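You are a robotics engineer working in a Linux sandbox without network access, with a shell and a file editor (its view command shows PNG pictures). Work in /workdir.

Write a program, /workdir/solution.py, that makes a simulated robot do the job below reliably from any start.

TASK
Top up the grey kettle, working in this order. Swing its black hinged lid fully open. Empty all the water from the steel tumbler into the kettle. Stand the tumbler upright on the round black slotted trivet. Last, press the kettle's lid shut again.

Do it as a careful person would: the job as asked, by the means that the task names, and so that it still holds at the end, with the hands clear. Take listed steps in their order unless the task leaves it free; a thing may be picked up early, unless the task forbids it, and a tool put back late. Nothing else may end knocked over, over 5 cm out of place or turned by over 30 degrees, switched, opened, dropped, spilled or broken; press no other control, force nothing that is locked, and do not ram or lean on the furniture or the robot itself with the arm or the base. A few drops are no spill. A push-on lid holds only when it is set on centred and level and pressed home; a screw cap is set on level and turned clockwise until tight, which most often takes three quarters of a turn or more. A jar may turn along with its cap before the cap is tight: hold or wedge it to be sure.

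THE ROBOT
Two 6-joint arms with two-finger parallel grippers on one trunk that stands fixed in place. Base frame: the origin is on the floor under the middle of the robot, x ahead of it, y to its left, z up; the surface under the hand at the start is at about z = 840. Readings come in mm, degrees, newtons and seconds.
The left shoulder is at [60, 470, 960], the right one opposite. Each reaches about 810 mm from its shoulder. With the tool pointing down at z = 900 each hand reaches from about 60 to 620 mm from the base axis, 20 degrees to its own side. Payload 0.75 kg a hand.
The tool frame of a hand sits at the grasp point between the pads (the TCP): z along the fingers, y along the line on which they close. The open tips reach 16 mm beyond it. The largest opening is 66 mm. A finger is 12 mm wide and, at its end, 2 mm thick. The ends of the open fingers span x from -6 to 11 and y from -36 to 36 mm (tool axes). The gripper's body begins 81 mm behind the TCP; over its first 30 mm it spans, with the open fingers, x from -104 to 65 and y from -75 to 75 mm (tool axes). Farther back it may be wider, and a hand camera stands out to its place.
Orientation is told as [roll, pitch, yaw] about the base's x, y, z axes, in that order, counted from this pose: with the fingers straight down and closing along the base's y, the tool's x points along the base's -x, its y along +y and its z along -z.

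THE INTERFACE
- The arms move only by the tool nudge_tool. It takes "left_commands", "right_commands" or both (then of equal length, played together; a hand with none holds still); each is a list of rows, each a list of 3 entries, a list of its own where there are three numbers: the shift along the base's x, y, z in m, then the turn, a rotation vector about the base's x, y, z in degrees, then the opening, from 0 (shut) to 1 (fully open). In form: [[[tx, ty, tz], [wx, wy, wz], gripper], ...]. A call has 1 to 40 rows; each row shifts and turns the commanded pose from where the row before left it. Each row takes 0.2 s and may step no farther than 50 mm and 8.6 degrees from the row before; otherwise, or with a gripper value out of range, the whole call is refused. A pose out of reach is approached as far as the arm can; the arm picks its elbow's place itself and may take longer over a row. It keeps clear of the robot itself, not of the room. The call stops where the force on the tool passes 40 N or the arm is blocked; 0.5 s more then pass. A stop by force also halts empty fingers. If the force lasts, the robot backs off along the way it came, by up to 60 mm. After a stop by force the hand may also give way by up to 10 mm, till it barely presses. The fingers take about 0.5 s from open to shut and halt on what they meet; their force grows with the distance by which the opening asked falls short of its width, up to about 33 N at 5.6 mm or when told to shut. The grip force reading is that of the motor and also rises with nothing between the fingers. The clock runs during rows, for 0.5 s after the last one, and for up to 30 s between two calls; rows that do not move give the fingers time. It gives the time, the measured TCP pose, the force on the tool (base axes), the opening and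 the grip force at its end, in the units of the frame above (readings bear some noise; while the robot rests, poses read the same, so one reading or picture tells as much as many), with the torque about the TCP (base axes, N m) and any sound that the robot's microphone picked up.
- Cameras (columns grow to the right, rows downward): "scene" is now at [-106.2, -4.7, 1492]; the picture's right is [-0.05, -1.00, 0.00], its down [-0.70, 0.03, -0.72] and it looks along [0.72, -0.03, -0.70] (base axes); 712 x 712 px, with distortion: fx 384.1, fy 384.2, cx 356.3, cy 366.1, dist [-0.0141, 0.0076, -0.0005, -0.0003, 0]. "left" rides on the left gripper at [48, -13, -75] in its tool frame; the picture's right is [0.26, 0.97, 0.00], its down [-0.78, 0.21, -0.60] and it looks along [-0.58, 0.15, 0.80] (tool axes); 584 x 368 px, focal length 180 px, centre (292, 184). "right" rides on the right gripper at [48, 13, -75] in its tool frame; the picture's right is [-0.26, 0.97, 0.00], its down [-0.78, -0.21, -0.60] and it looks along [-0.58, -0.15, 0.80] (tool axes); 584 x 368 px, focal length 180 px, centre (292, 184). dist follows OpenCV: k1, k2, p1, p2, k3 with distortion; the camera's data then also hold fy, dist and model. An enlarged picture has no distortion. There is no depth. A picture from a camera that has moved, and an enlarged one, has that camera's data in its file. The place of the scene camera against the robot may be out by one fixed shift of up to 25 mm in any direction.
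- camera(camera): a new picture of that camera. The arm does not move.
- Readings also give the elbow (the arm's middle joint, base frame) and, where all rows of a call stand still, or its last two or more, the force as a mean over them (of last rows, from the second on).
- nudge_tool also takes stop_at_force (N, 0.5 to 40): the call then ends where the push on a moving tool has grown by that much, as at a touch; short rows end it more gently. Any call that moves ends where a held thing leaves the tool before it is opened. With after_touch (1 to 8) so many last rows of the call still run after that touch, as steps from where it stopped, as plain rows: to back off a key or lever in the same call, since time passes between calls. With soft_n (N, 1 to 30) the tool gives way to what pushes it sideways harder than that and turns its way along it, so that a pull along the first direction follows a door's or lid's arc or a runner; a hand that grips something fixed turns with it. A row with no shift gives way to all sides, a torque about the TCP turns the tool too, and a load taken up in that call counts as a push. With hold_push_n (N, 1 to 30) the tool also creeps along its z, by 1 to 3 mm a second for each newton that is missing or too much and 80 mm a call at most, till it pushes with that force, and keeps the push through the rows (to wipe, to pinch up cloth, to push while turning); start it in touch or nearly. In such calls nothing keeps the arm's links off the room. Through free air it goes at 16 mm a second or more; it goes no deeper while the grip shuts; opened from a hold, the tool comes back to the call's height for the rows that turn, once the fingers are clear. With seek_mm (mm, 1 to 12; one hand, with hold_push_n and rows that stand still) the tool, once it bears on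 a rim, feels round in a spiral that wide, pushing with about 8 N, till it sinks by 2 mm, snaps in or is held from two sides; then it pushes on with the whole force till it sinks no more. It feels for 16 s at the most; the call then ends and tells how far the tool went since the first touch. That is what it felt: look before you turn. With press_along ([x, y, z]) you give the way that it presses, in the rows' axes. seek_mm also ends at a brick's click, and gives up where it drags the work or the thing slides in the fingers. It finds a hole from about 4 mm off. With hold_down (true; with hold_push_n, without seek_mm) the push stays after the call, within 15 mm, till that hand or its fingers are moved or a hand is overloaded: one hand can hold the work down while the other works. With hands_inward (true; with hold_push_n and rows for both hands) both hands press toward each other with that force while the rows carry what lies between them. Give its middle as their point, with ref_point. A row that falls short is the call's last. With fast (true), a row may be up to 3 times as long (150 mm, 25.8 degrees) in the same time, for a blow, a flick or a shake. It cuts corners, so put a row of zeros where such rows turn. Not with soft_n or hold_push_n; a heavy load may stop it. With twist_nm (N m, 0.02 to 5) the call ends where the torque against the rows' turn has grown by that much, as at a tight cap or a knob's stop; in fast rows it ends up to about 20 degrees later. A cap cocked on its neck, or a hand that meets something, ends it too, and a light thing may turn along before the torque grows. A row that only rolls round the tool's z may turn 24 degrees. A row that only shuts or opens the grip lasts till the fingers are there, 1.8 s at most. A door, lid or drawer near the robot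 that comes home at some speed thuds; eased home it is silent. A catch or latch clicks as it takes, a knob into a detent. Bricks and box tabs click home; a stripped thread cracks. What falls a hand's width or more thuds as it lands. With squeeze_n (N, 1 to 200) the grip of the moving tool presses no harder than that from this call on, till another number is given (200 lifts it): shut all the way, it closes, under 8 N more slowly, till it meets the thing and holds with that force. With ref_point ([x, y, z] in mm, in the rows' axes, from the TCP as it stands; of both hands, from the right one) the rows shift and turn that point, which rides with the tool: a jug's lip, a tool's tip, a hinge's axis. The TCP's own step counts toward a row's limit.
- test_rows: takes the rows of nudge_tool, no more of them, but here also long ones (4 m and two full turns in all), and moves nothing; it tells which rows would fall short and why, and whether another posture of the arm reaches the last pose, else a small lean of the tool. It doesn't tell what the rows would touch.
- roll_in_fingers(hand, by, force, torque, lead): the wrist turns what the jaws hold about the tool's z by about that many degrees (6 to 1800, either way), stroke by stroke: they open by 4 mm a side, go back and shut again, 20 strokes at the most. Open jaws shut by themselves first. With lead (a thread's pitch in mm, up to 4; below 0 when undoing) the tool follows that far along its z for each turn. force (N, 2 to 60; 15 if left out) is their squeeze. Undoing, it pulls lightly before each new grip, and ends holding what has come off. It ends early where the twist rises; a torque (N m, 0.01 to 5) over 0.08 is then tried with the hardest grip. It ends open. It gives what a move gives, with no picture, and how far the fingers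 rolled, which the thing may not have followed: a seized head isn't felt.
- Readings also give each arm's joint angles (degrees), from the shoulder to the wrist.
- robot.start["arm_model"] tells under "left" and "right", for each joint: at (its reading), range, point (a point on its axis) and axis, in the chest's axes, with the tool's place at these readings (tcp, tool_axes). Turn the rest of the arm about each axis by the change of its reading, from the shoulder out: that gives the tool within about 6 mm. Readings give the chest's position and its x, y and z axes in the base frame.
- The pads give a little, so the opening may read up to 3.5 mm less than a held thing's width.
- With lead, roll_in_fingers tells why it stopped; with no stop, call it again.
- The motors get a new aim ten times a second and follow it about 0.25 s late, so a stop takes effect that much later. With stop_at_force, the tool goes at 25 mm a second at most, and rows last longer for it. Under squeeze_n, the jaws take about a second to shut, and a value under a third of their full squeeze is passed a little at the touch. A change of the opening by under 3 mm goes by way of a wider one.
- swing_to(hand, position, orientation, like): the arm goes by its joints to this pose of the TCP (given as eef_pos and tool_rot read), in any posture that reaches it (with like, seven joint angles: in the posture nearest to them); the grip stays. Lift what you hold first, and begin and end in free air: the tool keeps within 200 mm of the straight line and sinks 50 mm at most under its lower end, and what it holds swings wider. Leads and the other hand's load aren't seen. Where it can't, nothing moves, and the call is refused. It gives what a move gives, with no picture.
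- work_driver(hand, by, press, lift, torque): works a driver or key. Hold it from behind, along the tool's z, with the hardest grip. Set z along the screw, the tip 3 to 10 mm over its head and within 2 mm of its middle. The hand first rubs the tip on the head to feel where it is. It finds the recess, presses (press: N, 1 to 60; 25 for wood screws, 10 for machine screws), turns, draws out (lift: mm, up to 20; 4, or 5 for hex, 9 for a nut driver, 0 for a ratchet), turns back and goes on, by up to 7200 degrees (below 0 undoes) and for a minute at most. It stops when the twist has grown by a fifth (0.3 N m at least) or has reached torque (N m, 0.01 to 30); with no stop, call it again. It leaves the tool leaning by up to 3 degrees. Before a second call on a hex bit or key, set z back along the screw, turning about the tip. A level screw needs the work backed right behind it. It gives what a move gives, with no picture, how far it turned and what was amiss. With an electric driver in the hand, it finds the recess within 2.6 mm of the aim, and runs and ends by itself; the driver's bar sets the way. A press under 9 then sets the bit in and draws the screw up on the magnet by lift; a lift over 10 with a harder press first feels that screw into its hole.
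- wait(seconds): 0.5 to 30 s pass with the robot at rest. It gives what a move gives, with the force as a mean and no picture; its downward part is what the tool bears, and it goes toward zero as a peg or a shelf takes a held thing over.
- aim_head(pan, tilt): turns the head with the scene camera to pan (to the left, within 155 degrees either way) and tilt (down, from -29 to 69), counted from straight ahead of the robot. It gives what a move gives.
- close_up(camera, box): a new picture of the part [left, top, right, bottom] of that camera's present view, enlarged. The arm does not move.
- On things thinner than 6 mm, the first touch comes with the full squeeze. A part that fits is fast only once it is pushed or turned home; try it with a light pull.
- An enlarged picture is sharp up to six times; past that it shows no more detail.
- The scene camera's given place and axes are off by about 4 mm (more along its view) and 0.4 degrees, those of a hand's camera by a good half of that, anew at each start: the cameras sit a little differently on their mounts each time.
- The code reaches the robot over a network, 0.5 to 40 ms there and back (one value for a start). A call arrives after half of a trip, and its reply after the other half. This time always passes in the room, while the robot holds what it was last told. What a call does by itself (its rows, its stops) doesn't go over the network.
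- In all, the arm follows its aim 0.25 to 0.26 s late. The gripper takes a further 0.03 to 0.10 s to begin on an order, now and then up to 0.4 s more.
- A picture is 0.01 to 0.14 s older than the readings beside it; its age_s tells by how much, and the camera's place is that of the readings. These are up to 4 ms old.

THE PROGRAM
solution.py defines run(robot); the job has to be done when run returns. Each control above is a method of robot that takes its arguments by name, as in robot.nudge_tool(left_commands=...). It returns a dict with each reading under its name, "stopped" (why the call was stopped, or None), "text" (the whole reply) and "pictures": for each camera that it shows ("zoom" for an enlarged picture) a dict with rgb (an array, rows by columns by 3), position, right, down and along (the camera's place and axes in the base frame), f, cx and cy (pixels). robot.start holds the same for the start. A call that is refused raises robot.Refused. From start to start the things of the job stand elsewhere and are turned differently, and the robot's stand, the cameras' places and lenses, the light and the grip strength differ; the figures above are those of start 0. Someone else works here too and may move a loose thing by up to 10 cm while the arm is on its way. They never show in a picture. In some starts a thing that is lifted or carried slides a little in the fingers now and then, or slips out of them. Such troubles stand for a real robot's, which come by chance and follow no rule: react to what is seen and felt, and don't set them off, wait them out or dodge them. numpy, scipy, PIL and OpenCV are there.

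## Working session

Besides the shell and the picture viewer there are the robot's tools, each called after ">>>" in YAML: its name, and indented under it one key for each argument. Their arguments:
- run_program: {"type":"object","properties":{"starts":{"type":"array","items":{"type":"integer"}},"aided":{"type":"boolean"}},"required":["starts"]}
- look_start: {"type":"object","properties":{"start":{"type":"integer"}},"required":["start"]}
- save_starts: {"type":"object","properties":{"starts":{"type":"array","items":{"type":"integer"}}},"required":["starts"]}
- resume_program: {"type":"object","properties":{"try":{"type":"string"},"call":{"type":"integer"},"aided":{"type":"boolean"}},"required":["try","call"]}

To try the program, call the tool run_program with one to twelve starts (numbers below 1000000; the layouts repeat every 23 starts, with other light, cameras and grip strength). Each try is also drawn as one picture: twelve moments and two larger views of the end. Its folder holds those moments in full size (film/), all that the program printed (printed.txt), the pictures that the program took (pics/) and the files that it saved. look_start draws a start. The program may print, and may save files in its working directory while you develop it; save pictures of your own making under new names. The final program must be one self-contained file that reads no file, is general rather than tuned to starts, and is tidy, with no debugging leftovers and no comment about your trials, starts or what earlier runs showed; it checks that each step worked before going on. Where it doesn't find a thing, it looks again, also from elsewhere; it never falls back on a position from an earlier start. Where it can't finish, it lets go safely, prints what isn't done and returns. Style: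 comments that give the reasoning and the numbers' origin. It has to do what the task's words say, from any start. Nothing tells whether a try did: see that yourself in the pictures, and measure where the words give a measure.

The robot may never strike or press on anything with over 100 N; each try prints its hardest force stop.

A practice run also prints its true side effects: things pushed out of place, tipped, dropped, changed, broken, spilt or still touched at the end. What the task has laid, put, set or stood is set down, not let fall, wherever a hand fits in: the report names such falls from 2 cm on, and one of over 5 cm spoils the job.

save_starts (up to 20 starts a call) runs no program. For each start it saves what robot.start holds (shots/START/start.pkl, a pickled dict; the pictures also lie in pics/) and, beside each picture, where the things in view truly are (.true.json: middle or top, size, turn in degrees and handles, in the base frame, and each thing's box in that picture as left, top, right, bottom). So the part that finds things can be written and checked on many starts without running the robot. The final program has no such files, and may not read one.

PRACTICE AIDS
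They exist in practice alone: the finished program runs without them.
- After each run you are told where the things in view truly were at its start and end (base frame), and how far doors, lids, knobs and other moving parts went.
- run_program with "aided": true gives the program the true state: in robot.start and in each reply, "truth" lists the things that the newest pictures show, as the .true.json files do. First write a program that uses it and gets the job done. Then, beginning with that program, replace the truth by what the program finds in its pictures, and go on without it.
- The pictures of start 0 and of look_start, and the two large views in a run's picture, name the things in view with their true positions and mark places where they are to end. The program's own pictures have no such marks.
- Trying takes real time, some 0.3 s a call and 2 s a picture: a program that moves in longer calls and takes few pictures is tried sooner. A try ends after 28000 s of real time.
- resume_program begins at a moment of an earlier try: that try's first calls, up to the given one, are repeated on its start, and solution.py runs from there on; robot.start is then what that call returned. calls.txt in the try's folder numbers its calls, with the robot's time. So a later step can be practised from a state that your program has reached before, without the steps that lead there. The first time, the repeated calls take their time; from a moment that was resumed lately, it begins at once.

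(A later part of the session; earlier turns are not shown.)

```bash
cd /workdir && cat src/30_calibration.py src/40_shapes.py
```

```text
# ------------------------------------------------------------------ calibration

CELL = 2.0                                  # about the size of the counter's finest speckles
GRID = vec(*np.meshgrid(np.arange(140, 860, CELL), np.arange(-700, 700, CELL), indexing="ij"),
           COUNTER)
# What the open fingers hide in the left hand's picture; the right one is its mirror image.
FINGER_OUTLINES = [[[0, 118], [242, 120], [240, 160], [150, 320], [100, 368], [0, 368]],
                   [[338, 152], [365, 150], [540, 218], [584, 258], [584, 368], [383, 368]]]


def speckles(brightness, valid):
    """The counter's pattern at sizes from 2 to 10 mm, free of light and shade."""
    weight = valid.astype(np.float32)

    def smooth(cells):
        return (cv2.GaussianBlur(brightness * weight, (0, 0), cells)
                / (cv2.GaussianBlur(weight, (0, 0), cells) + 1e-6))

    return np.clip(smooth(1) - smooth(5), -0.15, 0.15) * weight


def peak_offset(before, peak, after):
    """Where the parabola through three neighbouring values has its top."""
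    return 0.5 * (before - after) / min(before - 2 * peak + after, -1e-9)


class Calibration:
    """Finds the errors of both arms and all three cameras from the speckled counter.

    The scene camera's pictures make a map of the bare counter. Patches of it are found again
    in the hand cameras' pictures, taken in various postures, and one least-squares fit then
    brings all the sightings into agreement, which leaves errors of about a millimetre.
    """

    # The size to be expected of each error, from the robot's description: the scene camera's
    # place and axes; for each arm its joint zeros, lean and place, and the camera's seat.
    SPREAD = np.r_[[10] * 3, [0.5] * 3,
                   np.tile(np.r_[1.5, 0.6, 0.6, 4, 2, 3, 0.4, 0.4, [4] * 3, [2] * 3, [0.25] * 3], 2)]

    def __init__(self, arms):
        self.arms = arms
        self.errors = np.zeros(len(self.SPREAD))
        self.sightings = []

    def make_map(self, views, hulls):
        """Map the counter from scene pictures, leaving out the things with these hulls."""
        self.scene = views[0]
        seen = [view.shows(GRID) for view in views]
        count = np.sum(seen, 0)
        brightness = (sum(view.sample(view.brightness(0.8), GRID) * shown
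                          for view, shown in zip(views, seen)) / np.maximum(count, 1))
        brightness = brightness.astype(np.float32)
        # The counter is dark, with weak edges. Anything else lies off its plane.
        smooth = cv2.GaussianBlur(brightness, (0, 0), 1.5)
        usual = np.median(brightness[(count > 0) & (abs(GRID[..., 0] - 420) < 180)])
        other = (smooth > usual + 0.75) | (np.hypot(*np.gradient(smooth)) > 0.1) | (count == 0)
        other = cv2.morphologyEx(other.astype(np.uint8), cv2.MORPH_CLOSE, np.ones((9, 9), np.uint8))
        _, labels, stats, _ = cv2.connectedComponentsWithStats(other)
        other = ((labels > 0) & (stats[labels, cv2.CC_STAT_AREA] > 60)).astype(np.uint8)
        covered = np.zeros_like(other)
        for hull in hulls:
            shadow = self.scene.on_level(self.scene.moved(self.errors[:6]).pixel(hull), COUNTER)
            cells = ((shadow - GRID[0, 0])[:, 1::-1] / CELL).astype(np.int32)
            cv2.fillConvexPoly(covered, cv2.convexHull(cells), 1)
        bare = 1 - cv2.dilate(other | covered, np.ones((5, 5), np.uint8))
        # The cupboards below the counter's front edge show as strips nearer than x = 260.
        _, labels, stats, middles = cv2.connectedComponentsWithStats(bare)
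        keep = (stats[:, cv2.CC_STAT_AREA] > 1500) & (GRID[0, 0, 0] + CELL * middles[:, 1] > 260)
        self.bare = keep[labels] & (labels > 0)
        self.map = speckles(brightness, self.bare)
        # There is counter under the things too, and so it reaches at least as near as their feet.
        corners = np.vstack(hulls)
        front = corners[corners[:, 2] < COUNTER + 5, 0].min()
        self.surface = (self.bare | cv2.dilate(covered, np.ones((13, 13), np.uint8))) \
            & (GRID[..., 0] > front - 12)

    def level_places(self, radius):
        """True places, 24 mm apart, that have so many mm of counter all round them."""
        room = cv2.distanceTransform(self.surface, cv2.DIST_L2, 3) * CELL
        pixels = self.scene.pixel(GRID[::12, ::12][room[::12, ::12] > radius])
        return self.scene.moved(self.errors[:6]).on_level(pixels, COUNTER)

    def patches(self, view, free, half, search):
        """Map points and the pixels at which the view shows them, by patch correlation."""
        ray = GRID - view.position
        footprint = view.depth(GRID) * norm(ray) / abs(ray[..., 2]) / view.focal
        valid = view.shows(GRID) & (view.sample(free, GRID) > 0.99) & (footprint < 9)
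        pattern = speckles(view.sample(view.brightness(0.4), GRID), valid)
        usable = cv2.erode((valid & self.bare).astype(np.uint8),
                           np.ones((2 * half - 6,) * 2, np.uint8))
        reach = half + search
        points, pixels = [], []
        for i, j in np.argwhere(usable[reach:-reach:9, reach:-reach:9]) * 9 + reach:
            score = cv2.matchTemplate(self.map[i - reach:i + reach + 1, j - reach:j + reach + 1],
                                      pattern[i - half:i + half + 1, j - half:j + half + 1],
                                      cv2.TM_CCOEFF_NORMED)
            a, b = np.unravel_index(score.argmax(), score.shape)
            if score[a, b] > 0.5 and 0 < a < 2 * search and 0 < b < 2 * search:
                shift = [a + peak_offset(*score[a - 1:a + 2, b]) - search,
                         b + peak_offset(*score[a, b - 1:b + 2]) - search, 0]
                points.append(GRID[i, j] + CELL * np.array(shift))
                pixels.append(view.pixel(GRID[i, j]))
        return np.array(points), np.array(pixels)

    def sight(self, arm):
        """Take a picture with the open hand and keep its matches. Gives whether it served."""
        told = View.of(arm.robot.camera(camera=arm.side)["pictures"][arm.side])
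        free = np.ones(told.rgb.shape[:2], np.float32)
        cv2.fillPoly(free, [np.array(outline) for outline in FINGER_OUTLINES], 0)
        free = free if arm.side == "left" else free[:, ::-1].copy()
        view, error = arm.true_view(told, arm.reading), np.zeros(6)
        # First a wide search (6 degrees at 500 mm), then narrow ones from the pose so found.
        for half, search, tolerance in ((16, 30, 3.0), (12, 5, 1.2), (12, 3, 0.8)):
            points, pixels = self.patches(view.moved(error), free, half, search)
            if len(points) < 15:
                return False

            def misfit(e):
                return np.r_[(view.moved(e).pixel(points) - pixels).ravel(), e[:3] / 30, e[3:] / 10]

            for scale in (1.5 * tolerance, 0.5 * tolerance):
                error = least_squares(misfit, error, loss="cauchy", f_scale=scale).x
        good = np.flatnonzero(norm(view.moved(error).pixel(points) - pixels) < 0.8)
        if len(good) < max(25, 0.6 * len(points)):
            return False
        good = good[np.linspace(0, len(good) - 1, min(len(good), 30)).astype(int)]
        self.sightings.append((arm, arm.reading, told, self.scene.pixel(points[good]), pixels[good]))
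        return True

    def use(self, errors):
        self.errors = errors
        for arm, part in zip(self.arms, np.split(errors[6:], 2)):
            arm.set_errors(part)

    def misfits(self, errors):
        """For each sighting, how many pixels its matches are off with these errors."""
        self.use(errors)
        scene = self.scene.moved(errors[:6])
        return [(arm.true_view(told, reading).pixel(scene.on_level(mapped, COUNTER)) - pixels).ravel()
                for arm, reading, told, mapped, pixels in self.sightings]

    def solve(self):
        """Fit all errors to the sightings, dropping those that have matched a wrong place."""
        def weighed(errors):
            # Matches are good to 0.3 pixels. Worse ones count by their size, not its square.
            off = np.concatenate(self.misfits(errors)) / 0.3
            return np.r_[off / (1 + off ** 2 / 4) ** 0.25, errors / self.SPREAD]

        while self.sightings:
            fit = least_squares(weighed, self.errors, x_scale=self.SPREAD, ftol=1e-5)
            off = [np.median(abs(part)) for part in self.misfits(fit.x)]
            if max(off) < 1.2:
                return
            del self.sightings[np.argmax(off)]

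    def count(self, arm):
        return sum(sighting[0] is arm for sighting in self.sightings)


# ------------------------------------------------------------------ shapes
# All sizes are measured in enlarged pictures from the calibrated cameras. A thing gives its
# distance from points, for planning, and its outline, for finding it in a picture. An outline
# is a list of curves with a point every 5 mm or so, NaN where hidden. A thing made from arrays
# stands for many guesses, and its curves then have one more axis in front.

def box_points(x, y, z, step):
    """Points on the faces of a box with these ranges."""
    axes = [np.linspace(low, high, int((high - low) / step) + 2) for low, high in (x, y, z)]
    points = vec(*np.meshgrid(*axes)).reshape(-1, 3)
    return points[((points == points.min(0)) | (points == points.max(0))).any(1)]


# In tool axes: rail, wrist, the housing on top and its post, and the hand camera underneath.
HAND_PARTS = [box_points((-22, 22), (-75, 75), (-110, -81), 23),
              box_points((-26, 26), (-28, 28), (-215, -120), 30),
              box_points((-104, -56), (-22, 22), (-137, -88), 25),
              box_points((-55, -25), (-10, 10), (-125, -105), 31),
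              box_points((30, 65), (-24, 24), (-95, -74), 25)]
# Cross sections of a finger: z, its span in x, and its inner and outer face beyond the opening.
FINGER = np.array([[17, -2, 8, 0, 2], [8, -5, 9, 0, 5], [0, -7, 10, 1, 8], [-10, -11, 12, 1, 12],
                   [-20, -14, 13, 2, 16], [-32, -19, 15, 2, 21], [-45, -24, 22, 3, 27],
                   [-58, -28, 28, 4, 29], [-72, -20, 20, 4, 29]], float)


def fingers(opening):
    return [np.array([[x, side * (opening / 2 + y), z] for z, low, high, inner, outer in FINGER
                      for x in (low, (low + high) / 2, high) for y in (inner, outer)])
            for side in (-1, 1)]


def hand_points(opening):
    return np.vstack(fingers(opening) + HAND_PARTS)


def to_rod(points, start, end, radius):
    start, run = np.asarray(start, float), np.subtract(end, start)
    share = np.clip((points - start) @ run / (run @ run), 0, 1)
    return norm(points - start - share[..., None] * run) - radius


def to_prism(*beyond):
    """The distance to a solid, from how far a point is beyond each of its crossing bounds."""
    beyond = np.stack(np.broadcast_arrays(*beyond), -1)
    return norm(np.maximum(beyond, 0)) + np.minimum(beyond.max(-1), 0)


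def cone_sides(eye, low, high, count):
    """The two sides of a cone about the z axis between two (height, radius), as seen from the
    eye, and the angles between which it faces the eye."""
    (z0, r0), (z1, r1) = low, high
    half = acos((r0 + (r1 - r0) / (z1 - z0) * (eye[..., 2] - z0)) / norm(eye[..., :2]))
    facing = atan2(eye[..., 1], eye[..., 0]) + np.array([-half, half])
    z, radius = np.linspace(low, high, count).T
    return [vec(radius * cos(angle), radius * sin(angle), z) for angle in facing[..., None]], facing


def shown(where, curve):
    return np.where(np.asarray(where)[..., None], curve, np.nan)


class Thing:
    # The share of its outline that must lie on edges: a true place gives 0.45 to 0.75, and a
    # wrong one up to 0.25.
    GOOD = 0.35

    def shifted(self, x, y, z=0.0):
        other = copy.copy(self)
        other.place = self.place + vec(x, y, z)
        return other


class Kettle(Thing):
    """Its own axes start on the counter under the middle of its body, with x to the spout."""

    RIM, RIM_RADIUS, FOOT_RADIUS = 198.0, 60.0, 80.0
    HINGE = np.array([-61.5, 0, 199])
    KNOB, KNOB_RADIUS = np.array([13.0, 0, 224]), 12.0
    LID_RADIUS, LID_FRONT = 59.0, 42.0
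    LID_UNDER, LID_EDGE, LID_TOP = 192.0, 199.5, 209.0
    OPEN = 82.0                             # the hinge's stop
    HANDLE = np.array([[-58.0, 0, 178], [-104, 0, 180], [-123, 0, 160], [-126, 0, 59],
                       [-107, 0, 42], [-75, 0, 37]])

    def __init__(self, x, y, heading=0.0, lid=0.0):
        self.place, self.heading, self.lid = vec(x, y, COUNTER), heading, lid
        self.axes = rot_z(heading)

    def world(self, points):
        return self.place + np.asarray(points, float) @ self.axes.T

    def on_lid(self, points, lid):
        """Where points of the shut lid (kettle's axes) are when it is open by that angle."""
        return self.world(self.HINGE + apply(rot_y(-np.asarray(lid, float)), points - self.HINGE))

    def lid_axes(self, lid):
        return self.axes @ rot_y(-np.asarray(lid, float))

    def hull(self):
        return self.world(np.vstack([arc(88, 0, 24), arc(66, 215, 24), [[86, 0, 200]],
                                     self.HANDLE + [-16, 14, 12], self.HANDLE + [-16, -14, 12]]))

    def window(self):
        """The middle and the reach of a close look at it."""
        return self.place + 140 * UP, 200

    def radius(self, height):
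        return np.interp(height, [0, self.RIM], [self.FOOT_RADIUS, self.RIM_RADIUS])

    def to_body(self, points):
        p = (points - self.place) @ self.axes
        parts = [to_prism(norm(p[..., :2]) - self.radius(p[..., 2]), p[..., 2] - self.RIM),
                 to_rod(p, (50, 0, 186), (69, 0, 186), 11),         # spout
                 to_rod(p, (-38, 65, 22), (-56, 97, 22), 20)]       # switch
        parts += [to_rod(p, a, b, 12) for a, b in zip(self.HANDLE, self.HANDLE[1:])]
        return np.min(parts, 0)

    def to_lid(self, points, lid, knob=True):
        p = (points - self.world(self.HINGE)) @ self.lid_axes(lid) + self.HINGE
        radius = norm(p[..., :2])
        dome = self.LID_TOP - 6 * np.minimum(radius / self.LID_RADIUS, 1) ** 2
        distance = to_prism(np.maximum(radius - self.LID_RADIUS, p[..., 0] - self.LID_FRONT),
                            np.maximum(p[..., 2] - dome, self.LID_UNDER - p[..., 2]))
        if knob:
            distance = np.minimum(distance, to_rod(p, self.KNOB - 12 * UP, self.KNOB - 3 * UP,
                                                   self.KNOB_RADIUS + 1))
        return distance

    def distance(self, points):
        # The exact shape is slow to ask, and is only needed close by.
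        distance = to_rod(points, self.world((-20, 0, 60)), self.world((-20, 0, 200)), 135)
        near = points[distance < 40]
        distance[distance < 40] = np.minimum(self.to_body(near), self.to_lid(near, self.lid))
        return distance

    def outline(self, eye, rough=False):
        """A rough outline is only what looks much the same at any heading."""
        eye = apply(inv(self.axes), eye - self.place)
        sides, facing = cone_sides(eye, (27, 78.5), (187, 60.9), 28)
        spout = np.exp(-(np.linspace(-180, 180, 73) / 16) ** 2)
        curves = [arc(58.5 + 17.2 * spout, self.RIM - 2.8 * spout, 73, -180, 180)]
        # The body's sides and both edges of its black foot; from above, the rim hides them.
        foot = [arc(78.4, 15.2, 40, *facing), arc(79.8, 2.4, 24, facing[0] + 35, facing[1] - 35)]
        curves += [shown((facing[1] - facing[0] > 70)[..., None], curve) for curve in sides + foot]
        if not rough:
            curves += self.handle_outline(eye) + self.lid_outline(eye)
        return [placed(curve, self.place, self.axes) for curve in curves]

    def handle_outline(self, eye):
        line = finer(self.HANDLE, 6)
        ray = eye[..., None, :] - line
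        across = np.cross(np.gradient(line, axis=0), ray)
        # It is hidden where the ray to the eye leads through the body.
        share = np.clip(-(line * ray)[..., :2].sum(-1) / norm(ray[..., :2]) ** 2, 0, 1)
        nearest = line + share[..., None] * ray
        seen = norm(nearest[..., :2]) > self.radius(nearest[..., 2]) - 3
        seen |= nearest[..., 2] > self.RIM + 35
        return [shown(seen, line + side * across / norm(across)[..., None]) for side in (-11, 11)]

    def lid_outline(self, eye):
        def edge(radius, front, z):
            corner = acos(front / radius)
            return [arc(radius, z, 46, corner, 360 - corner),
                    vec(front, np.linspace(-0.9, 0.9, 15) * radius * sin(corner), z)]

        middle = self.LID_EDGE * UP
        toward = apply(rot_y(self.lid), eye - self.HINGE) + self.HINGE - middle
        toward = (toward / norm(toward)[..., None])[..., None, :]
        rise = toward[..., 2]
        round_edge, front_edge = edge(self.LID_RADIUS, self.LID_FRONT, self.LID_EDGE)
        # The round edge of a shut lid lies on the rim, and would match with the lid open too.
        curves = [shown(np.asarray(self.lid)[..., None] > 20, round_edge), front_edge,
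                  shown(rise > -0.3, self.KNOB + arc(11.3, 0, 21))]
        # Seen from the side, the near half of its skirt shows, and the skyline of its dome.
        curves += [shown((rise < 0) | ((rise < 0.4) & ((curve * toward)[..., :2].sum(-1) > 0)), curve)
                   for curve in edge(52.8, 37.6, self.LID_UNDER)]
        dome = np.array([self.LID_RADIUS, self.LID_RADIUS, self.LID_TOP - self.LID_EDGE])
        turn = rot_z(atan2(toward[..., 1], toward[..., 0]))
        turn = turn @ rot_y(-atan2(rise / dome[2], norm(toward[..., :2]) / dome[0]) - 90)
        skyline = middle + dome * apply(turn, arc(1, 0, 25, -80, 80))
        curves.append(shown((abs(rise - 0.1) < 0.2) & (skyline[..., 0] < self.LID_FRONT), skyline))
        return [self.HINGE + (curve - self.HINGE) @ rot_y(self.lid) for curve in curves]


class Tumbler(Thing):
    HEIGHT, RIM_RADIUS = 95.0, 38.0
    PROFILE = np.array([[1, 26.2], [83, 33.4], [HEIGHT, RIM_RADIUS]])   # height and radius

    def __init__(self, x, y, z=COUNTER, axes=np.eye(3)):
        self.place, self.axes = vec(x, y, z), axes

    @classmethod
    def radius(cls, height):
        return np.interp(height, *cls.PROFILE.T)

    @classmethod
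    def points(cls):
        return np.vstack([arc(cls.radius(z), z, 17)[1:] for z in (0, 25, 50, 75, cls.HEIGHT)])

    def hull(self):
        return placed(self.points() * [1.2, 1.2, 1], self.place, self.axes)

    def window(self):
        return self.place + 50 * self.axes[:, 2], 130

    def distance(self, points):
        p = points - self.place
        return to_prism(norm(p[..., :2]) - self.radius(p[..., 2]), p[..., 2] - self.HEIGHT)

    def outline(self, eye, rough=False):
        eye = apply(inv(self.axes), eye - self.place)
        sides, facing = cone_sides(eye, *self.PROFILE[:2], 18)
        # The far half of an end shows only from beyond that end.
        whole = [facing[0], facing[0] + 360]
        curves = sides + [
            arc(self.RIM_RADIUS, self.HEIGHT, 48, *np.where(eye[..., 2] > self.HEIGHT, whole, facing)),
            arc(25.8, 1, 20, *np.where(eye[..., 2] < 0, whole, facing))]
        return [placed(curve, self.place, self.axes) for curve in curves]


class Trivet(Thing):
    HEIGHT, RADIUS = 18.0, 90.0
    GOOD = 0.43                             # its slats give a ring beside the true one about 0.35

    def __init__(self, x, y):
        self.place = vec(x, y, COUNTER)

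    def hull(self):
        return self.place + np.vstack([arc(self.RADIUS + 10, z, 24) for z in (0, self.HEIGHT)])

    def window(self):
        return self.place, 140

    def slats(self):
        return self.place + np.array([arc(radius, self.HEIGHT, 40) for radius in range(20, 75, 5)])

    def level(self, x, y):
        """The height of what a tumbler stands on at this place."""
        return COUNTER + self.HEIGHT * (np.hypot(x - self.place[0], y - self.place[1]) < self.RADIUS)

    def distance(self, points):
        p = points - self.place
        return to_prism(norm(p[..., :2]) - self.RADIUS, p[..., 2] - self.HEIGHT)

    def outline(self, eye, rough=False):
        """The outer and the inner edge of its ring."""
        return [self.place[..., None, :] + arc(radius, z, 73) for radius, z in ((89.2, 17), (82, 18))]
```

```bash
cd /workdir && cat src/50_plans.py
```

```text
# ------------------------------------------------------------------ plans
# A plan is chosen from many candidate paths at once. Their poses are arrays whose first axis
# runs along the path and whose second runs over the candidates.

def strain(q):
    """How ill a joint path suits the arm; infinite where it cannot be followed.

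    A stretched arm is the least exact, a folded one comes near its own base, and a roll that
    races ahead of the other joints tells of a path close by the wrist's singular posture.
    """
    step = abs(np.diff(q, axis=0)).max((0, -1), initial=0)
    cost = ((np.maximum(65 - q[..., 2].min(0), 0) / 15) ** 2
            + (np.maximum(q[..., 2].max(0) - 145, 0) / 10) ** 2
            + (np.maximum(step - 8, 0) / 6) ** 2)
    return np.where(in_range(q).all(0) & (step < 22), cost, np.inf)


def best(cost, spare):
    """The index and total cost of the best candidate that has room, or (None, inf).

    spare(indices) gives how many mm those candidates have beyond what they need. That is the
    slow part, so it is asked in order of cost until no better candidate can follow.
    """
    order = np.argsort(cost)[:np.isfinite(cost).sum()]
    winner, lowest = None, np.inf
    for first in range(0, len(order), 20):
        some = order[first:first + 20]
        if cost[some[0]] >= lowest:
            break
        room = spare(some)
        total = np.where(room > 0, cost[some] + (np.maximum(12 - room, 0) / 6) ** 2, np.inf)
        if total.min() < lowest:
            winner, lowest = some[total.argmin()], total.min()
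    return winner, lowest


def gap(arm, q, body, things, floor=COUNTER):
    """The least distance along each joint path from the forearm, and from the body (points
    in tool axes), to the things and to the floor."""
    elbow, wrist, tcp, tool = arm.links(q)
    hand = placed(body, tcp, tool)
    forearm = np.stack([wrist + share * (elbow - wrist) for share in (0, 0.15, 0.3, 0.5, 0.7)], -2)
    least = hand[..., 2].min((0, -1)) - floor
    for thing in things:
        least = np.minimum(least, thing.distance(hand).min((0, -1)))
        least = np.minimum(least, thing.distance(forearm).min((0, -1)) - 40)
    return least


def free_path(arm, goal, body, things):
    """Postures that lead from where the arm is to the goal with room for the body, or None.

    The way is straight in the joints if that is clear. Else, near one end or both, the arm is
    drawn up and back, and swung aside at the waist.
    """
    options = np.split(np.array(choices(*[[0, 0.3], [0, 0.3, 0.6, 1], [0, -12, 12]] * 2)), 2)
    vias = []
    for here, there, (share, rise, aside) in zip((arm.q, goal), (goal, arm.q), options):
        via = here + share[:, None] * (there - here)
        via[:, 0] += aside
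        via[:, 1:3] += rise[:, None] * ([-28, 85] - via[:, 1:3])
        vias.append(via)
    q = finer([arm.q + 0 * vias[0], *vias, goal + 0 * vias[0]], 10)
    length = norm(np.diff(arm.links(q)[2], axis=0)).sum(0) + abs(np.diff(q, axis=0)).max(-1).sum(0)
    # The moving arm strays by up to 15 mm. Next to its ends the way may have less room.
    ends = [min(22, gap(arm, end[None, None], body, things)[0] - 5) for end in (arm.q, goal)]
    parts = (slice(0, 5), ends[0]), (slice(5, -5), 22), (slice(-5, None), ends[1])
    index, _ = best(length / 100 + options[0][0] + options[1][0], lambda some: np.min(
        [gap(arm, q[part, some], body, things) - needed for part, needed in parts], 0))
    return None if index is None else q[10::10, index]


class KnobPinch:
    """A pinch on the lid's knob that rides with the lid between shut and open.

    In the lid's axes the fingers close level, along the heading `turn`, and the tool leans
    by `lean` about that line. A rigid pinch leaves the light kettle at rest, so the lean
    changes on the way, by `swivel`, only where the arm could not follow otherwise.
    """

    POINT = np.array([3.0, 0, 6])           # the middle of the pads, in tool axes
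    WIDTH = 46.0                            # opening that leaves 11 mm on each side of the knob
    BACK = 60.0                             # how far off the hand waits

    def __init__(self, arm, turn, lean, swivel, cost=0.0):
        self.arm, self.turn, self.lean, self.swivel, self.cost = arm, turn, lean, swivel, cost

    def pose(self, kettle, lid, back=0.0):
        lean = self.lean + self.swivel * lid / kettle.OPEN
        tool = kettle.lid_axes(lid) @ rot_z(self.turn) @ rot_y(180 + lean)
        return kettle.on_lid(kettle.KNOB, lid) - apply(tool, self.POINT + vec(0, 0, back)), tool

    def lid_at(self, kettle, tcp):
        """The lid's angle at which the pinch is nearest to this TCP."""
        lids = np.arange(0, kettle.OPEN + 0.1, 0.5)
        return lids[norm(self.pose(kettle, lids)[0] - tcp).argmin()]

    @classmethod
    def plan(cls, arm, kettle, closing):
        lids = np.r_[0, 0, np.linspace(0, kettle.OPEN + 2, 16), [kettle.OPEN] * 2]
        backs = np.r_[cls.BACK, cls.BACK / 2, np.zeros(16), cls.BACK / 2, cls.BACK]
        lids, backs = [column[::-1 if closing else 1, None] for column in (lids, backs)]
        turn, lean, end = choices(np.arange(0, 360, 10), *[np.arange(-80, 81, 10)] * 2)
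        tcps, tools = cls(arm, turn, lean, end - lean).pose(kettle, lids, backs)
        # A swivel about any line but the hinge's twists the kettle as well.
        twist = abs(end - lean) / 25 * (1 + abs(sin(turn))) + (lean / 72) ** 6 + (end / 72) ** 6
        body = hand_points(cls.WIDTH)

        def spare(some):
            points = placed(body, tcps[:, some], tools[:, some])
            to_lid = [kettle.to_lid(at, lid, knob=False) for at, lid in zip(points, lids[:, 0])]
            # The fingers are meant to come near the lid; the rest keeps farther off.
            room = np.minimum(to_lid, kettle.to_body(points)) - np.where(body[:, 2] > -60, -6, 5)
            return np.where(np.min(to_lid, (0, 2)) > 0, room.min((0, 2)), 0)

        index, cost = best(strain(arm.joint_path(tcps, tools)) + twist, spare)
        return None if index is None else cls(arm, turn[index], lean[index], (end - lean)[index], cost)


class FingerLift:
    """Works the lid with the lower of the open fingers, where the hinge is on the far side
    and the knob swings out of reach.

    The finger dips into the spout, gets its pad under the lid's front edge and lifts. To shut
    the lid, the upper finger draws its top edge forward, and it comes down on the lower one.
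    """

    # Waypoints: the lid's angle, the lower fingertip's x on the lid and its height over the
    # lid's underside, the tool's pitch and the opening. The pad is steep in the spout, which
    # is only 34 mm long.
    OPENS = dict(
        near=[[0, 50, 70, 62, 66], [0, 47, 22, 62, 66], [0, 47, -6, 62, 66]],
        swing=[[0, 47, -6, 62, 66], [0, 37, -6, 62, 66], [5, 35, -6, 52, 66],
               [10, 32, -4, 42, 66], [20, 24, 0, 30, 66], [30, 20, 2, 25, 66],
               [45, 20, 2, 22, 66], [60, 20, 2, 18, 66], [78, 20, 2, 15, 66]],
        off=[[82, 20, 2, 15, 66], [82, 20, -50, 15, 66]])
    SHUTS = dict(
        near=[[82, 80, -30, 50, 42], [82, 40, -10, 50, 42], [82, 10, -8, 50, 42]],
        swing=[[82, 10, -8, 50, 42], [76, 3, -8, 50, 42], [68, 3, -8, 50, 42],
               [60, 10, -4, 45, 42], [45, 18, 0, 35, 42], [35, 20, 2, 28, 66],
               [20, 26, 0, 32, 66], [12, 33, -3, 42, 66], [6, 37, -4, 52, 66]],
        off=[[6, 37, -4, 52, 66], [3, 50, 2, 58, 66], [0, 56, 70, 62, 66]])

    def __init__(self, arm, side, turn, swerve, cost=0.0):
        self.arm, self.side, self.turn, self.swerve, self.cost = arm, side, turn, swerve, cost

    def pose(self, kettle, table):
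        """The tool heads for the hinge, but for `turn` at first and `swerve` more when open."""
        lid, x, z, pitch, opening = np.moveaxis(table, -1, 0)
        heading = kettle.heading + 180 + self.turn + self.swerve * lid / kettle.OPEN
        tool = rot_z(heading) @ rot_y(90 + pitch) @ rot_z(90 * self.side)
        tip = vec(3, -self.side * opening / 2, 16)
        return kettle.on_lid(vec(x, 0, kettle.LID_UNDER + z), lid) - apply(tool, tip), tool

    @classmethod
    def plan(cls, arm, kettle, closing):
        table = finer(np.vstack(list((cls.SHUTS if closing else cls.OPENS).values())), 2)[:, None]
        side, turn, swerve = choices([-1, 1], [-20, -10, 0, 10, 20], np.arange(-30, 31, 10))
        q = arm.joint_path(*cls(arm, side, turn, swerve).pose(kettle, table))
        # Its margins are smaller than those of a pinch on the knob, so it counts as dearer.
        cost = strain(q) + 3.5 + (turn / 15) ** 2 + ((turn + swerve) / 35) ** 2
        index = cost.argmin()
        return cls(arm, side[index], turn[index], swerve[index], cost[index]) if cost[index] < np.inf else None


class Press:
    """The shut fingertips on top of the lid's knob."""

    TOP = Kettle.KNOB + 7 * UP
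    WAIT = 45.0                             # how high over it the hand waits

    def __init__(self, arm, pitch, slant, cost=0.0):
        self.arm, self.pitch, self.slant, self.cost = arm, pitch, slant, cost

    def pose(self, kettle, up):
        tool = self.arm.axes(kettle.place, self.pitch + 0.0 * up, self.slant)
        # What touches is the lowest corner of the tips.
        return kettle.world(self.TOP) + vec(0, 0, up) - apply(tool, [8, 0, 16]), tool

    @classmethod
    def plan(cls, arm, kettle):
        pitch, slant = choices(np.arange(25, 86, 10), [-30, -15, 0, 15, 30])
        q = arm.joint_path(*cls(arm, pitch, slant).pose(kettle, np.array([[cls.WAIT], [20], [-8]])))
        cost = strain(q) + ((85 - pitch) / 50) ** 2 + (slant / 30) ** 2
        index, cost = best(cost, lambda some: gap(arm, q[:, some], np.vstack(HAND_PARTS), [kettle]) - 8)
        return None if index is None else cls(arm, pitch[index], slant[index], cost)


class Hold:
    """How the tumbler sits in the fingers: its foot and its axes, in the tool's axes.

    It tapers from 76 to 55 mm and the hand opens 66 mm, so it is taken from the side and low
    down. The tool is pitched so that the hand camera under it clears the counter.
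    """

    def __init__(self, depth=7.0, height=36.0, pitch=28.0, aside=0.0):
        """The TCP is so far past the tumbler's axis, above its foot and to its side."""
        self.numbers = np.array([depth, height, pitch, aside])
        self.axes = inv(rot_y(90 + pitch))
        self.foot = apply(self.axes, -vec(depth, aside, height))

    def for_standing(self):
        """After a slide the hand camera may hang lower than the tumbler's foot. The hand must
        then pitch more, and set the tumbler down leaning by a few degrees."""
        hold = self
        while ((np.vstack(HAND_PARTS) - hold.foot) @ hold.axes)[:, 2].min() < 6:
            hold = Hold(*hold.numbers + [0, 0, 1, 0])
        return hold

    def pose(self, foot, axes):
        """The hand's pose that gives the tumbler this one."""
        tool = axes @ self.axes.T
        return foot - apply(tool, self.foot), tool

    def tumbler(self, tcp, tool):
        return Tumbler(*(tcp + apply(tool, self.foot)).T, tool @ self.axes)

    def body(self):
        return np.vstack([hand_points(60), placed(Tumbler.points(), self.foot, self.axes)])


def bearing(arm, point):
    return atan2(point[..., 1] - arm.base[1], point[..., 0] - arm.base[0])


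class Stand:
    """The hand's way to and from a tumbler that stands at a place, along a heading."""

    # Waypoints: how far back along the heading and how far up. At the first, all of the hand
    # is higher than the tumbler, wherever that may have been moved.
    SIDEWAYS = np.array([[85.0, 110], [70, 0], [35, 0], [0, 0]])
    LIFT = 55.0

    def __init__(self, arm, place, heading, cost=0.0):
        self.arm, self.place, self.heading, self.cost = arm, place, heading, cost

    def pose(self, hold, back, up):
        axes = rot_z(self.heading + 0.0 * (back + up))
        return hold.pose(self.place + apply(axes, vec(-back, 0, up)), axes)

    def away(self, hold):
        """The poses from above the place down to it and away from the tumbler."""
        return self.pose(hold, *np.vstack([[0, self.LIFT], self.SIDEWAYS[::-1]]).T)

    def lifted(self, hold):
        """The joint readings after picking up."""
        back, up = finer(np.vstack([self.SIDEWAYS, [0, self.LIFT]]), 3).T
        return self.arm.joint_path(*self.pose(hold, back, up))[-1]

    @classmethod
    def plans(cls, arm, place, hold, things):
        """The ways that have room among the things, best first."""
        back, up = finer(np.vstack([cls.SIDEWAYS, [0, cls.LIFT]]), 3).T[..., None]
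        slant = np.r_[0.0, np.outer(np.arange(12, 90, 12), [-1, 1]).ravel()]
        heading = bearing(arm, place) + slant
        q = arm.joint_path(*cls(arm, place, heading).pose(hold, back, up))
        room = gap(arm, q, hand_points(OPENING), things, floor=-np.inf) - 6
        cost = strain(q) + (slant / 45) ** 2 + (np.maximum(25 - room, 0) / 12) ** 2
        cost[room < 0] = np.inf
        return [cls(arm, place, heading[i], cost[i]) for i in np.argsort(cost) if cost[i] < np.inf]


@functools.cache
def headroom(margin=19, cell=4, half=65):
    """For each cell round an open kettle, the height from which on a point keeps the margin
    from it. The margin covers 5 mm of calibration error and 10 mm of sag."""
    kettle, cells = Kettle(0, 0, 0, Kettle.OPEN), cell * np.arange(-half, half + 1)
    heights = np.full((len(cells),) * 2, float(margin))
    for z in range(margin, 340, 3):
        heights[kettle.distance(vec(cells[:, None], cells, COUNTER + z)) < margin] = z + 3

    def lookup(points):
        i, j = np.moveaxis(np.clip(points[..., :2] / cell + half + 0.5, 0, 2 * half).astype(int), -1, 0)
        return heights[i, j]

    return lookup


class Pour:
    """Tips the tumbler over the kettle, as low as the rim and the open lid allow.

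    The hand heads along `heading` at first and the tumbler tips toward `way`; both turn by
    `drift` as it tips. From the first drop on, the stream's middle stays at the point `aim`.
    The half-full tumbler starts to pour at 55 degrees and is empty before 100.
    """

    TILTS = np.array([0.0, 12, 24, 35, 45, 54, 63, 72, 81, 90, 99, 108])
    FLOWING = 45.0
    # The middle of what the open lid leaves free, and places up to 18 mm from the axis.
    AIMS = np.array([[6.0, 0, 0], [20, 0, 0], [13, 14, 0], [13, -14, 0], [0, 18, 0], [0, -18, 0]])

    def __init__(self, arm, heading, way, drift, aim, heights=None, cost=0.0):
        self.arm, self.heading, self.way, self.drift = arm, heading, way, drift
        self.aim, self.heights, self.cost = aim, heights, cost

    def tumbler(self, kettle, tilt, height):
        """The tumbler's foot and axes at this tilt, with its lip so high above the rim."""
        way = rot_z(self.way + self.drift * tilt / self.TILTS[-1])
        # The stream is thrown 22 mm in a fall of 80 mm, and the last drops fall straight.
        short = apply(way, vec(1.2 * np.sqrt(height), 0, 0))
        # Before the water flows the tumbler keeps nearer to the arm, which saves reach.
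        back = vec(45 * np.maximum(1 - tilt / self.FLOWING, 0), 0, 0)
        lip = (kettle.world(self.aim + vec(0, 0, kettle.RIM + height)) - short
               - apply(rot_z(bearing(self.arm, kettle.place)), back))
        tipped = way @ rot_y(tilt)
        return (lip - apply(tipped, [Tumbler.RIM_RADIUS, 0, Tumbler.HEIGHT]),
                tipped @ rot_z(self.heading - self.way))

    def poses(self, kettle, hold, tilts):
        return hold.pose(*self.tumbler(kettle, tilts, np.interp(tilts, self.TILTS, self.heights)))

    def suits(self, kettle, tilt):
        """Whether the arm can still go on from this tilt, with the tumbler as it sits now."""
        arm = self.arm
        poses = self.poses(kettle, arm.hold, self.TILTS[self.TILTS >= tilt])
        q = np.vstack([arm.q, arm.joint_path(*poses, near=arm.q)])[:, None]
        return strain(q)[0] < np.inf and gap(arm, q[1:], arm.hold.body(), [kettle])[0] > 0

    @classmethod
    def plans(cls, arm, kettle, hold):
        """The best few ways to pour with this arm, best first."""
        slant, aside, side, drift, aim = choices(np.arange(-60, 61, 10), np.arange(45, 121, 15),
                                                 [-1, 1], [-25, 0, 25], range(len(cls.AIMS)))
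        heading = bearing(arm, kettle.place) + slant
        every = cls(arm, heading, heading + side * aside, drift, cls.AIMS[aim.astype(int)])
        # Only those are worked out that the arm can follow at a usual height.
        tilts, body = cls.TILTS[:, None], hold.body()
        usual = np.interp(tilts, [0, 54, 108], [120, 50, 35])
        kept = strain(arm.joint_path(*hold.pose(*every.tumbler(kettle, tilts, usual)))) < np.inf
        kept |= strain(arm.joint_path(*hold.pose(*every.tumbler(kettle, tilts, usual + 100)))) < np.inf
        slant, aside, drift, aim = slant[kept], aside[kept], drift[kept], aim[kept]
        every = cls(arm, every.heading[kept], every.way[kept], drift, every.aim[kept])
        heights = np.empty((len(tilts), kept.sum()))
        for row, tilt in zip(heights, tilts):
            tcps, tools = hold.pose(*every.tumbler(kettle, tilt, 60.0))
            points = placed(body, (tcps - kettle.place) @ kettle.axes, kettle.axes.T @ tools)
            row[:] = np.maximum(60 + (headroom()(points) - points[..., 2]).max(-1), 25)
        # The height changes by 1.6 mm a degree at most, which is about that of tipping in place.
        heights = (heights - 1.6 * abs(tilts - tilts.T)[..., None]).max(1)
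        q = arm.joint_path(*hold.pose(*every.tumbler(kettle, tilts, heights)))
        fall = heights[5:10].mean(0)
        # Tipped sideways the tumbler lies on one finger; tipped forward it may swivel.
        cost = (strain(q) + (fall / 70) ** 2 + (slant / 60) ** 2 + cos(aside) ** 2
                + (drift / 40) ** 2 + 0.8 * (aim > 0))
        plans = []
        while len(plans) < 3:
            i, total = best(cost, lambda some: gap(arm, q[:, some], body, [kettle]) - 5)
            if i is None:
                break
            plans.append(cls(arm, every.heading[i], every.way[i], drift[i], every.aim[i], heights[:, i], total))
            cost[(abs(slant - slant[i]) < 15) & (abs(wrap(every.way - every.way[i])) < 60)] = np.inf
        return plans


def level_path(arm, q, hold, onward, things):
    """A joint path from q that carries the tumbler upright to the first of the hand's poses
    `onward`, in a posture from which the rest of them can be followed. Gives it and its cost.

    The tumbler swings about the arm's waist, higher than the dishes on the counter. The
    hand's slant against the arm changes early or late, so as to get round or squarely
    through the wrist's straight posture.
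    """
    def polar(tcp, tool):
        tumbler = hold.tumbler(tcp, tool)
        foot, axes, turn = tumbler.place, tumbler.axes, bearing(arm, tumbler.place)
        return np.array([turn, norm((foot - arm.base)[:2]), foot[2],
                         wrap(atan2(axes[1, 0], axes[0, 0]) - turn)])

    start, end = polar(*arm.links(q)[2:]), polar(onward[0][0], onward[1][0])
    high, far = max(start[2], end[2], COUNTER + 130), max(start[1], end[1])
    slants = [start[3], 0, end[3]]
    z, radius, first, last, early, late = choices(
        [COUNTER + 130, high, high + 60], [min(start[1], end[1]), far, min(far, 480)],
        slants, slants, [0, 1], [0, 1])
    way = [start, [*start[:3], np.where(early, first, start[3])], [start[0], radius, z, first],
           [end[0], radius, z, last], [*end[:3], np.where(late, last, end[3])], end]
    way = [np.stack(np.broadcast_arrays(*point, z)[:4], -1) for point in way]
    turn, radius, z, slant = np.moveaxis(finer(way, 14), -1, 0)
    feet = vec(arm.base[0] + radius * cos(turn), arm.base[1] + radius * sin(turn), z)
    # A tumbler that has swivelled in the fingers is righted at once or along the way.
    lean = rotvec(rot_z(-start[0] - start[3]) @ arm.links(q)[3] @ hold.axes)
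    share = np.maximum(1 - np.arange(len(z))[:, None] / np.where(early, 14, len(z) - 1), 0)
    leans = rot(np.outer(share, lean)).reshape(share.shape + (3, 3))
    paths = arm.joint_path(*hold.pose(feet, rot_z(turn + slant) @ leans), near=q)
    rest = arm.joint_path(*[np.repeat(part[:, None], paths.shape[1], 1) for part in onward], near=paths[-1])
    length = norm(np.diff(feet, axis=0)).sum(0) + 3 * abs(np.diff(slant, axis=0)).sum(0)
    cost = strain(paths) + length / 400 + np.where(strain(rest) < np.inf, 0, np.inf)
    body = hold.body()
    # Next to its ends the way cannot have more room than they have.
    needed = min(25, *[gap(arm, paths[i][None, :1], body, things)[0] - 6 for i in (0, -1)])
    index, cost = best(cost, lambda some: 2 * (gap(arm, paths[::2, some], body, things) - needed))
    return (None if index is None else paths[:, index]), cost
```

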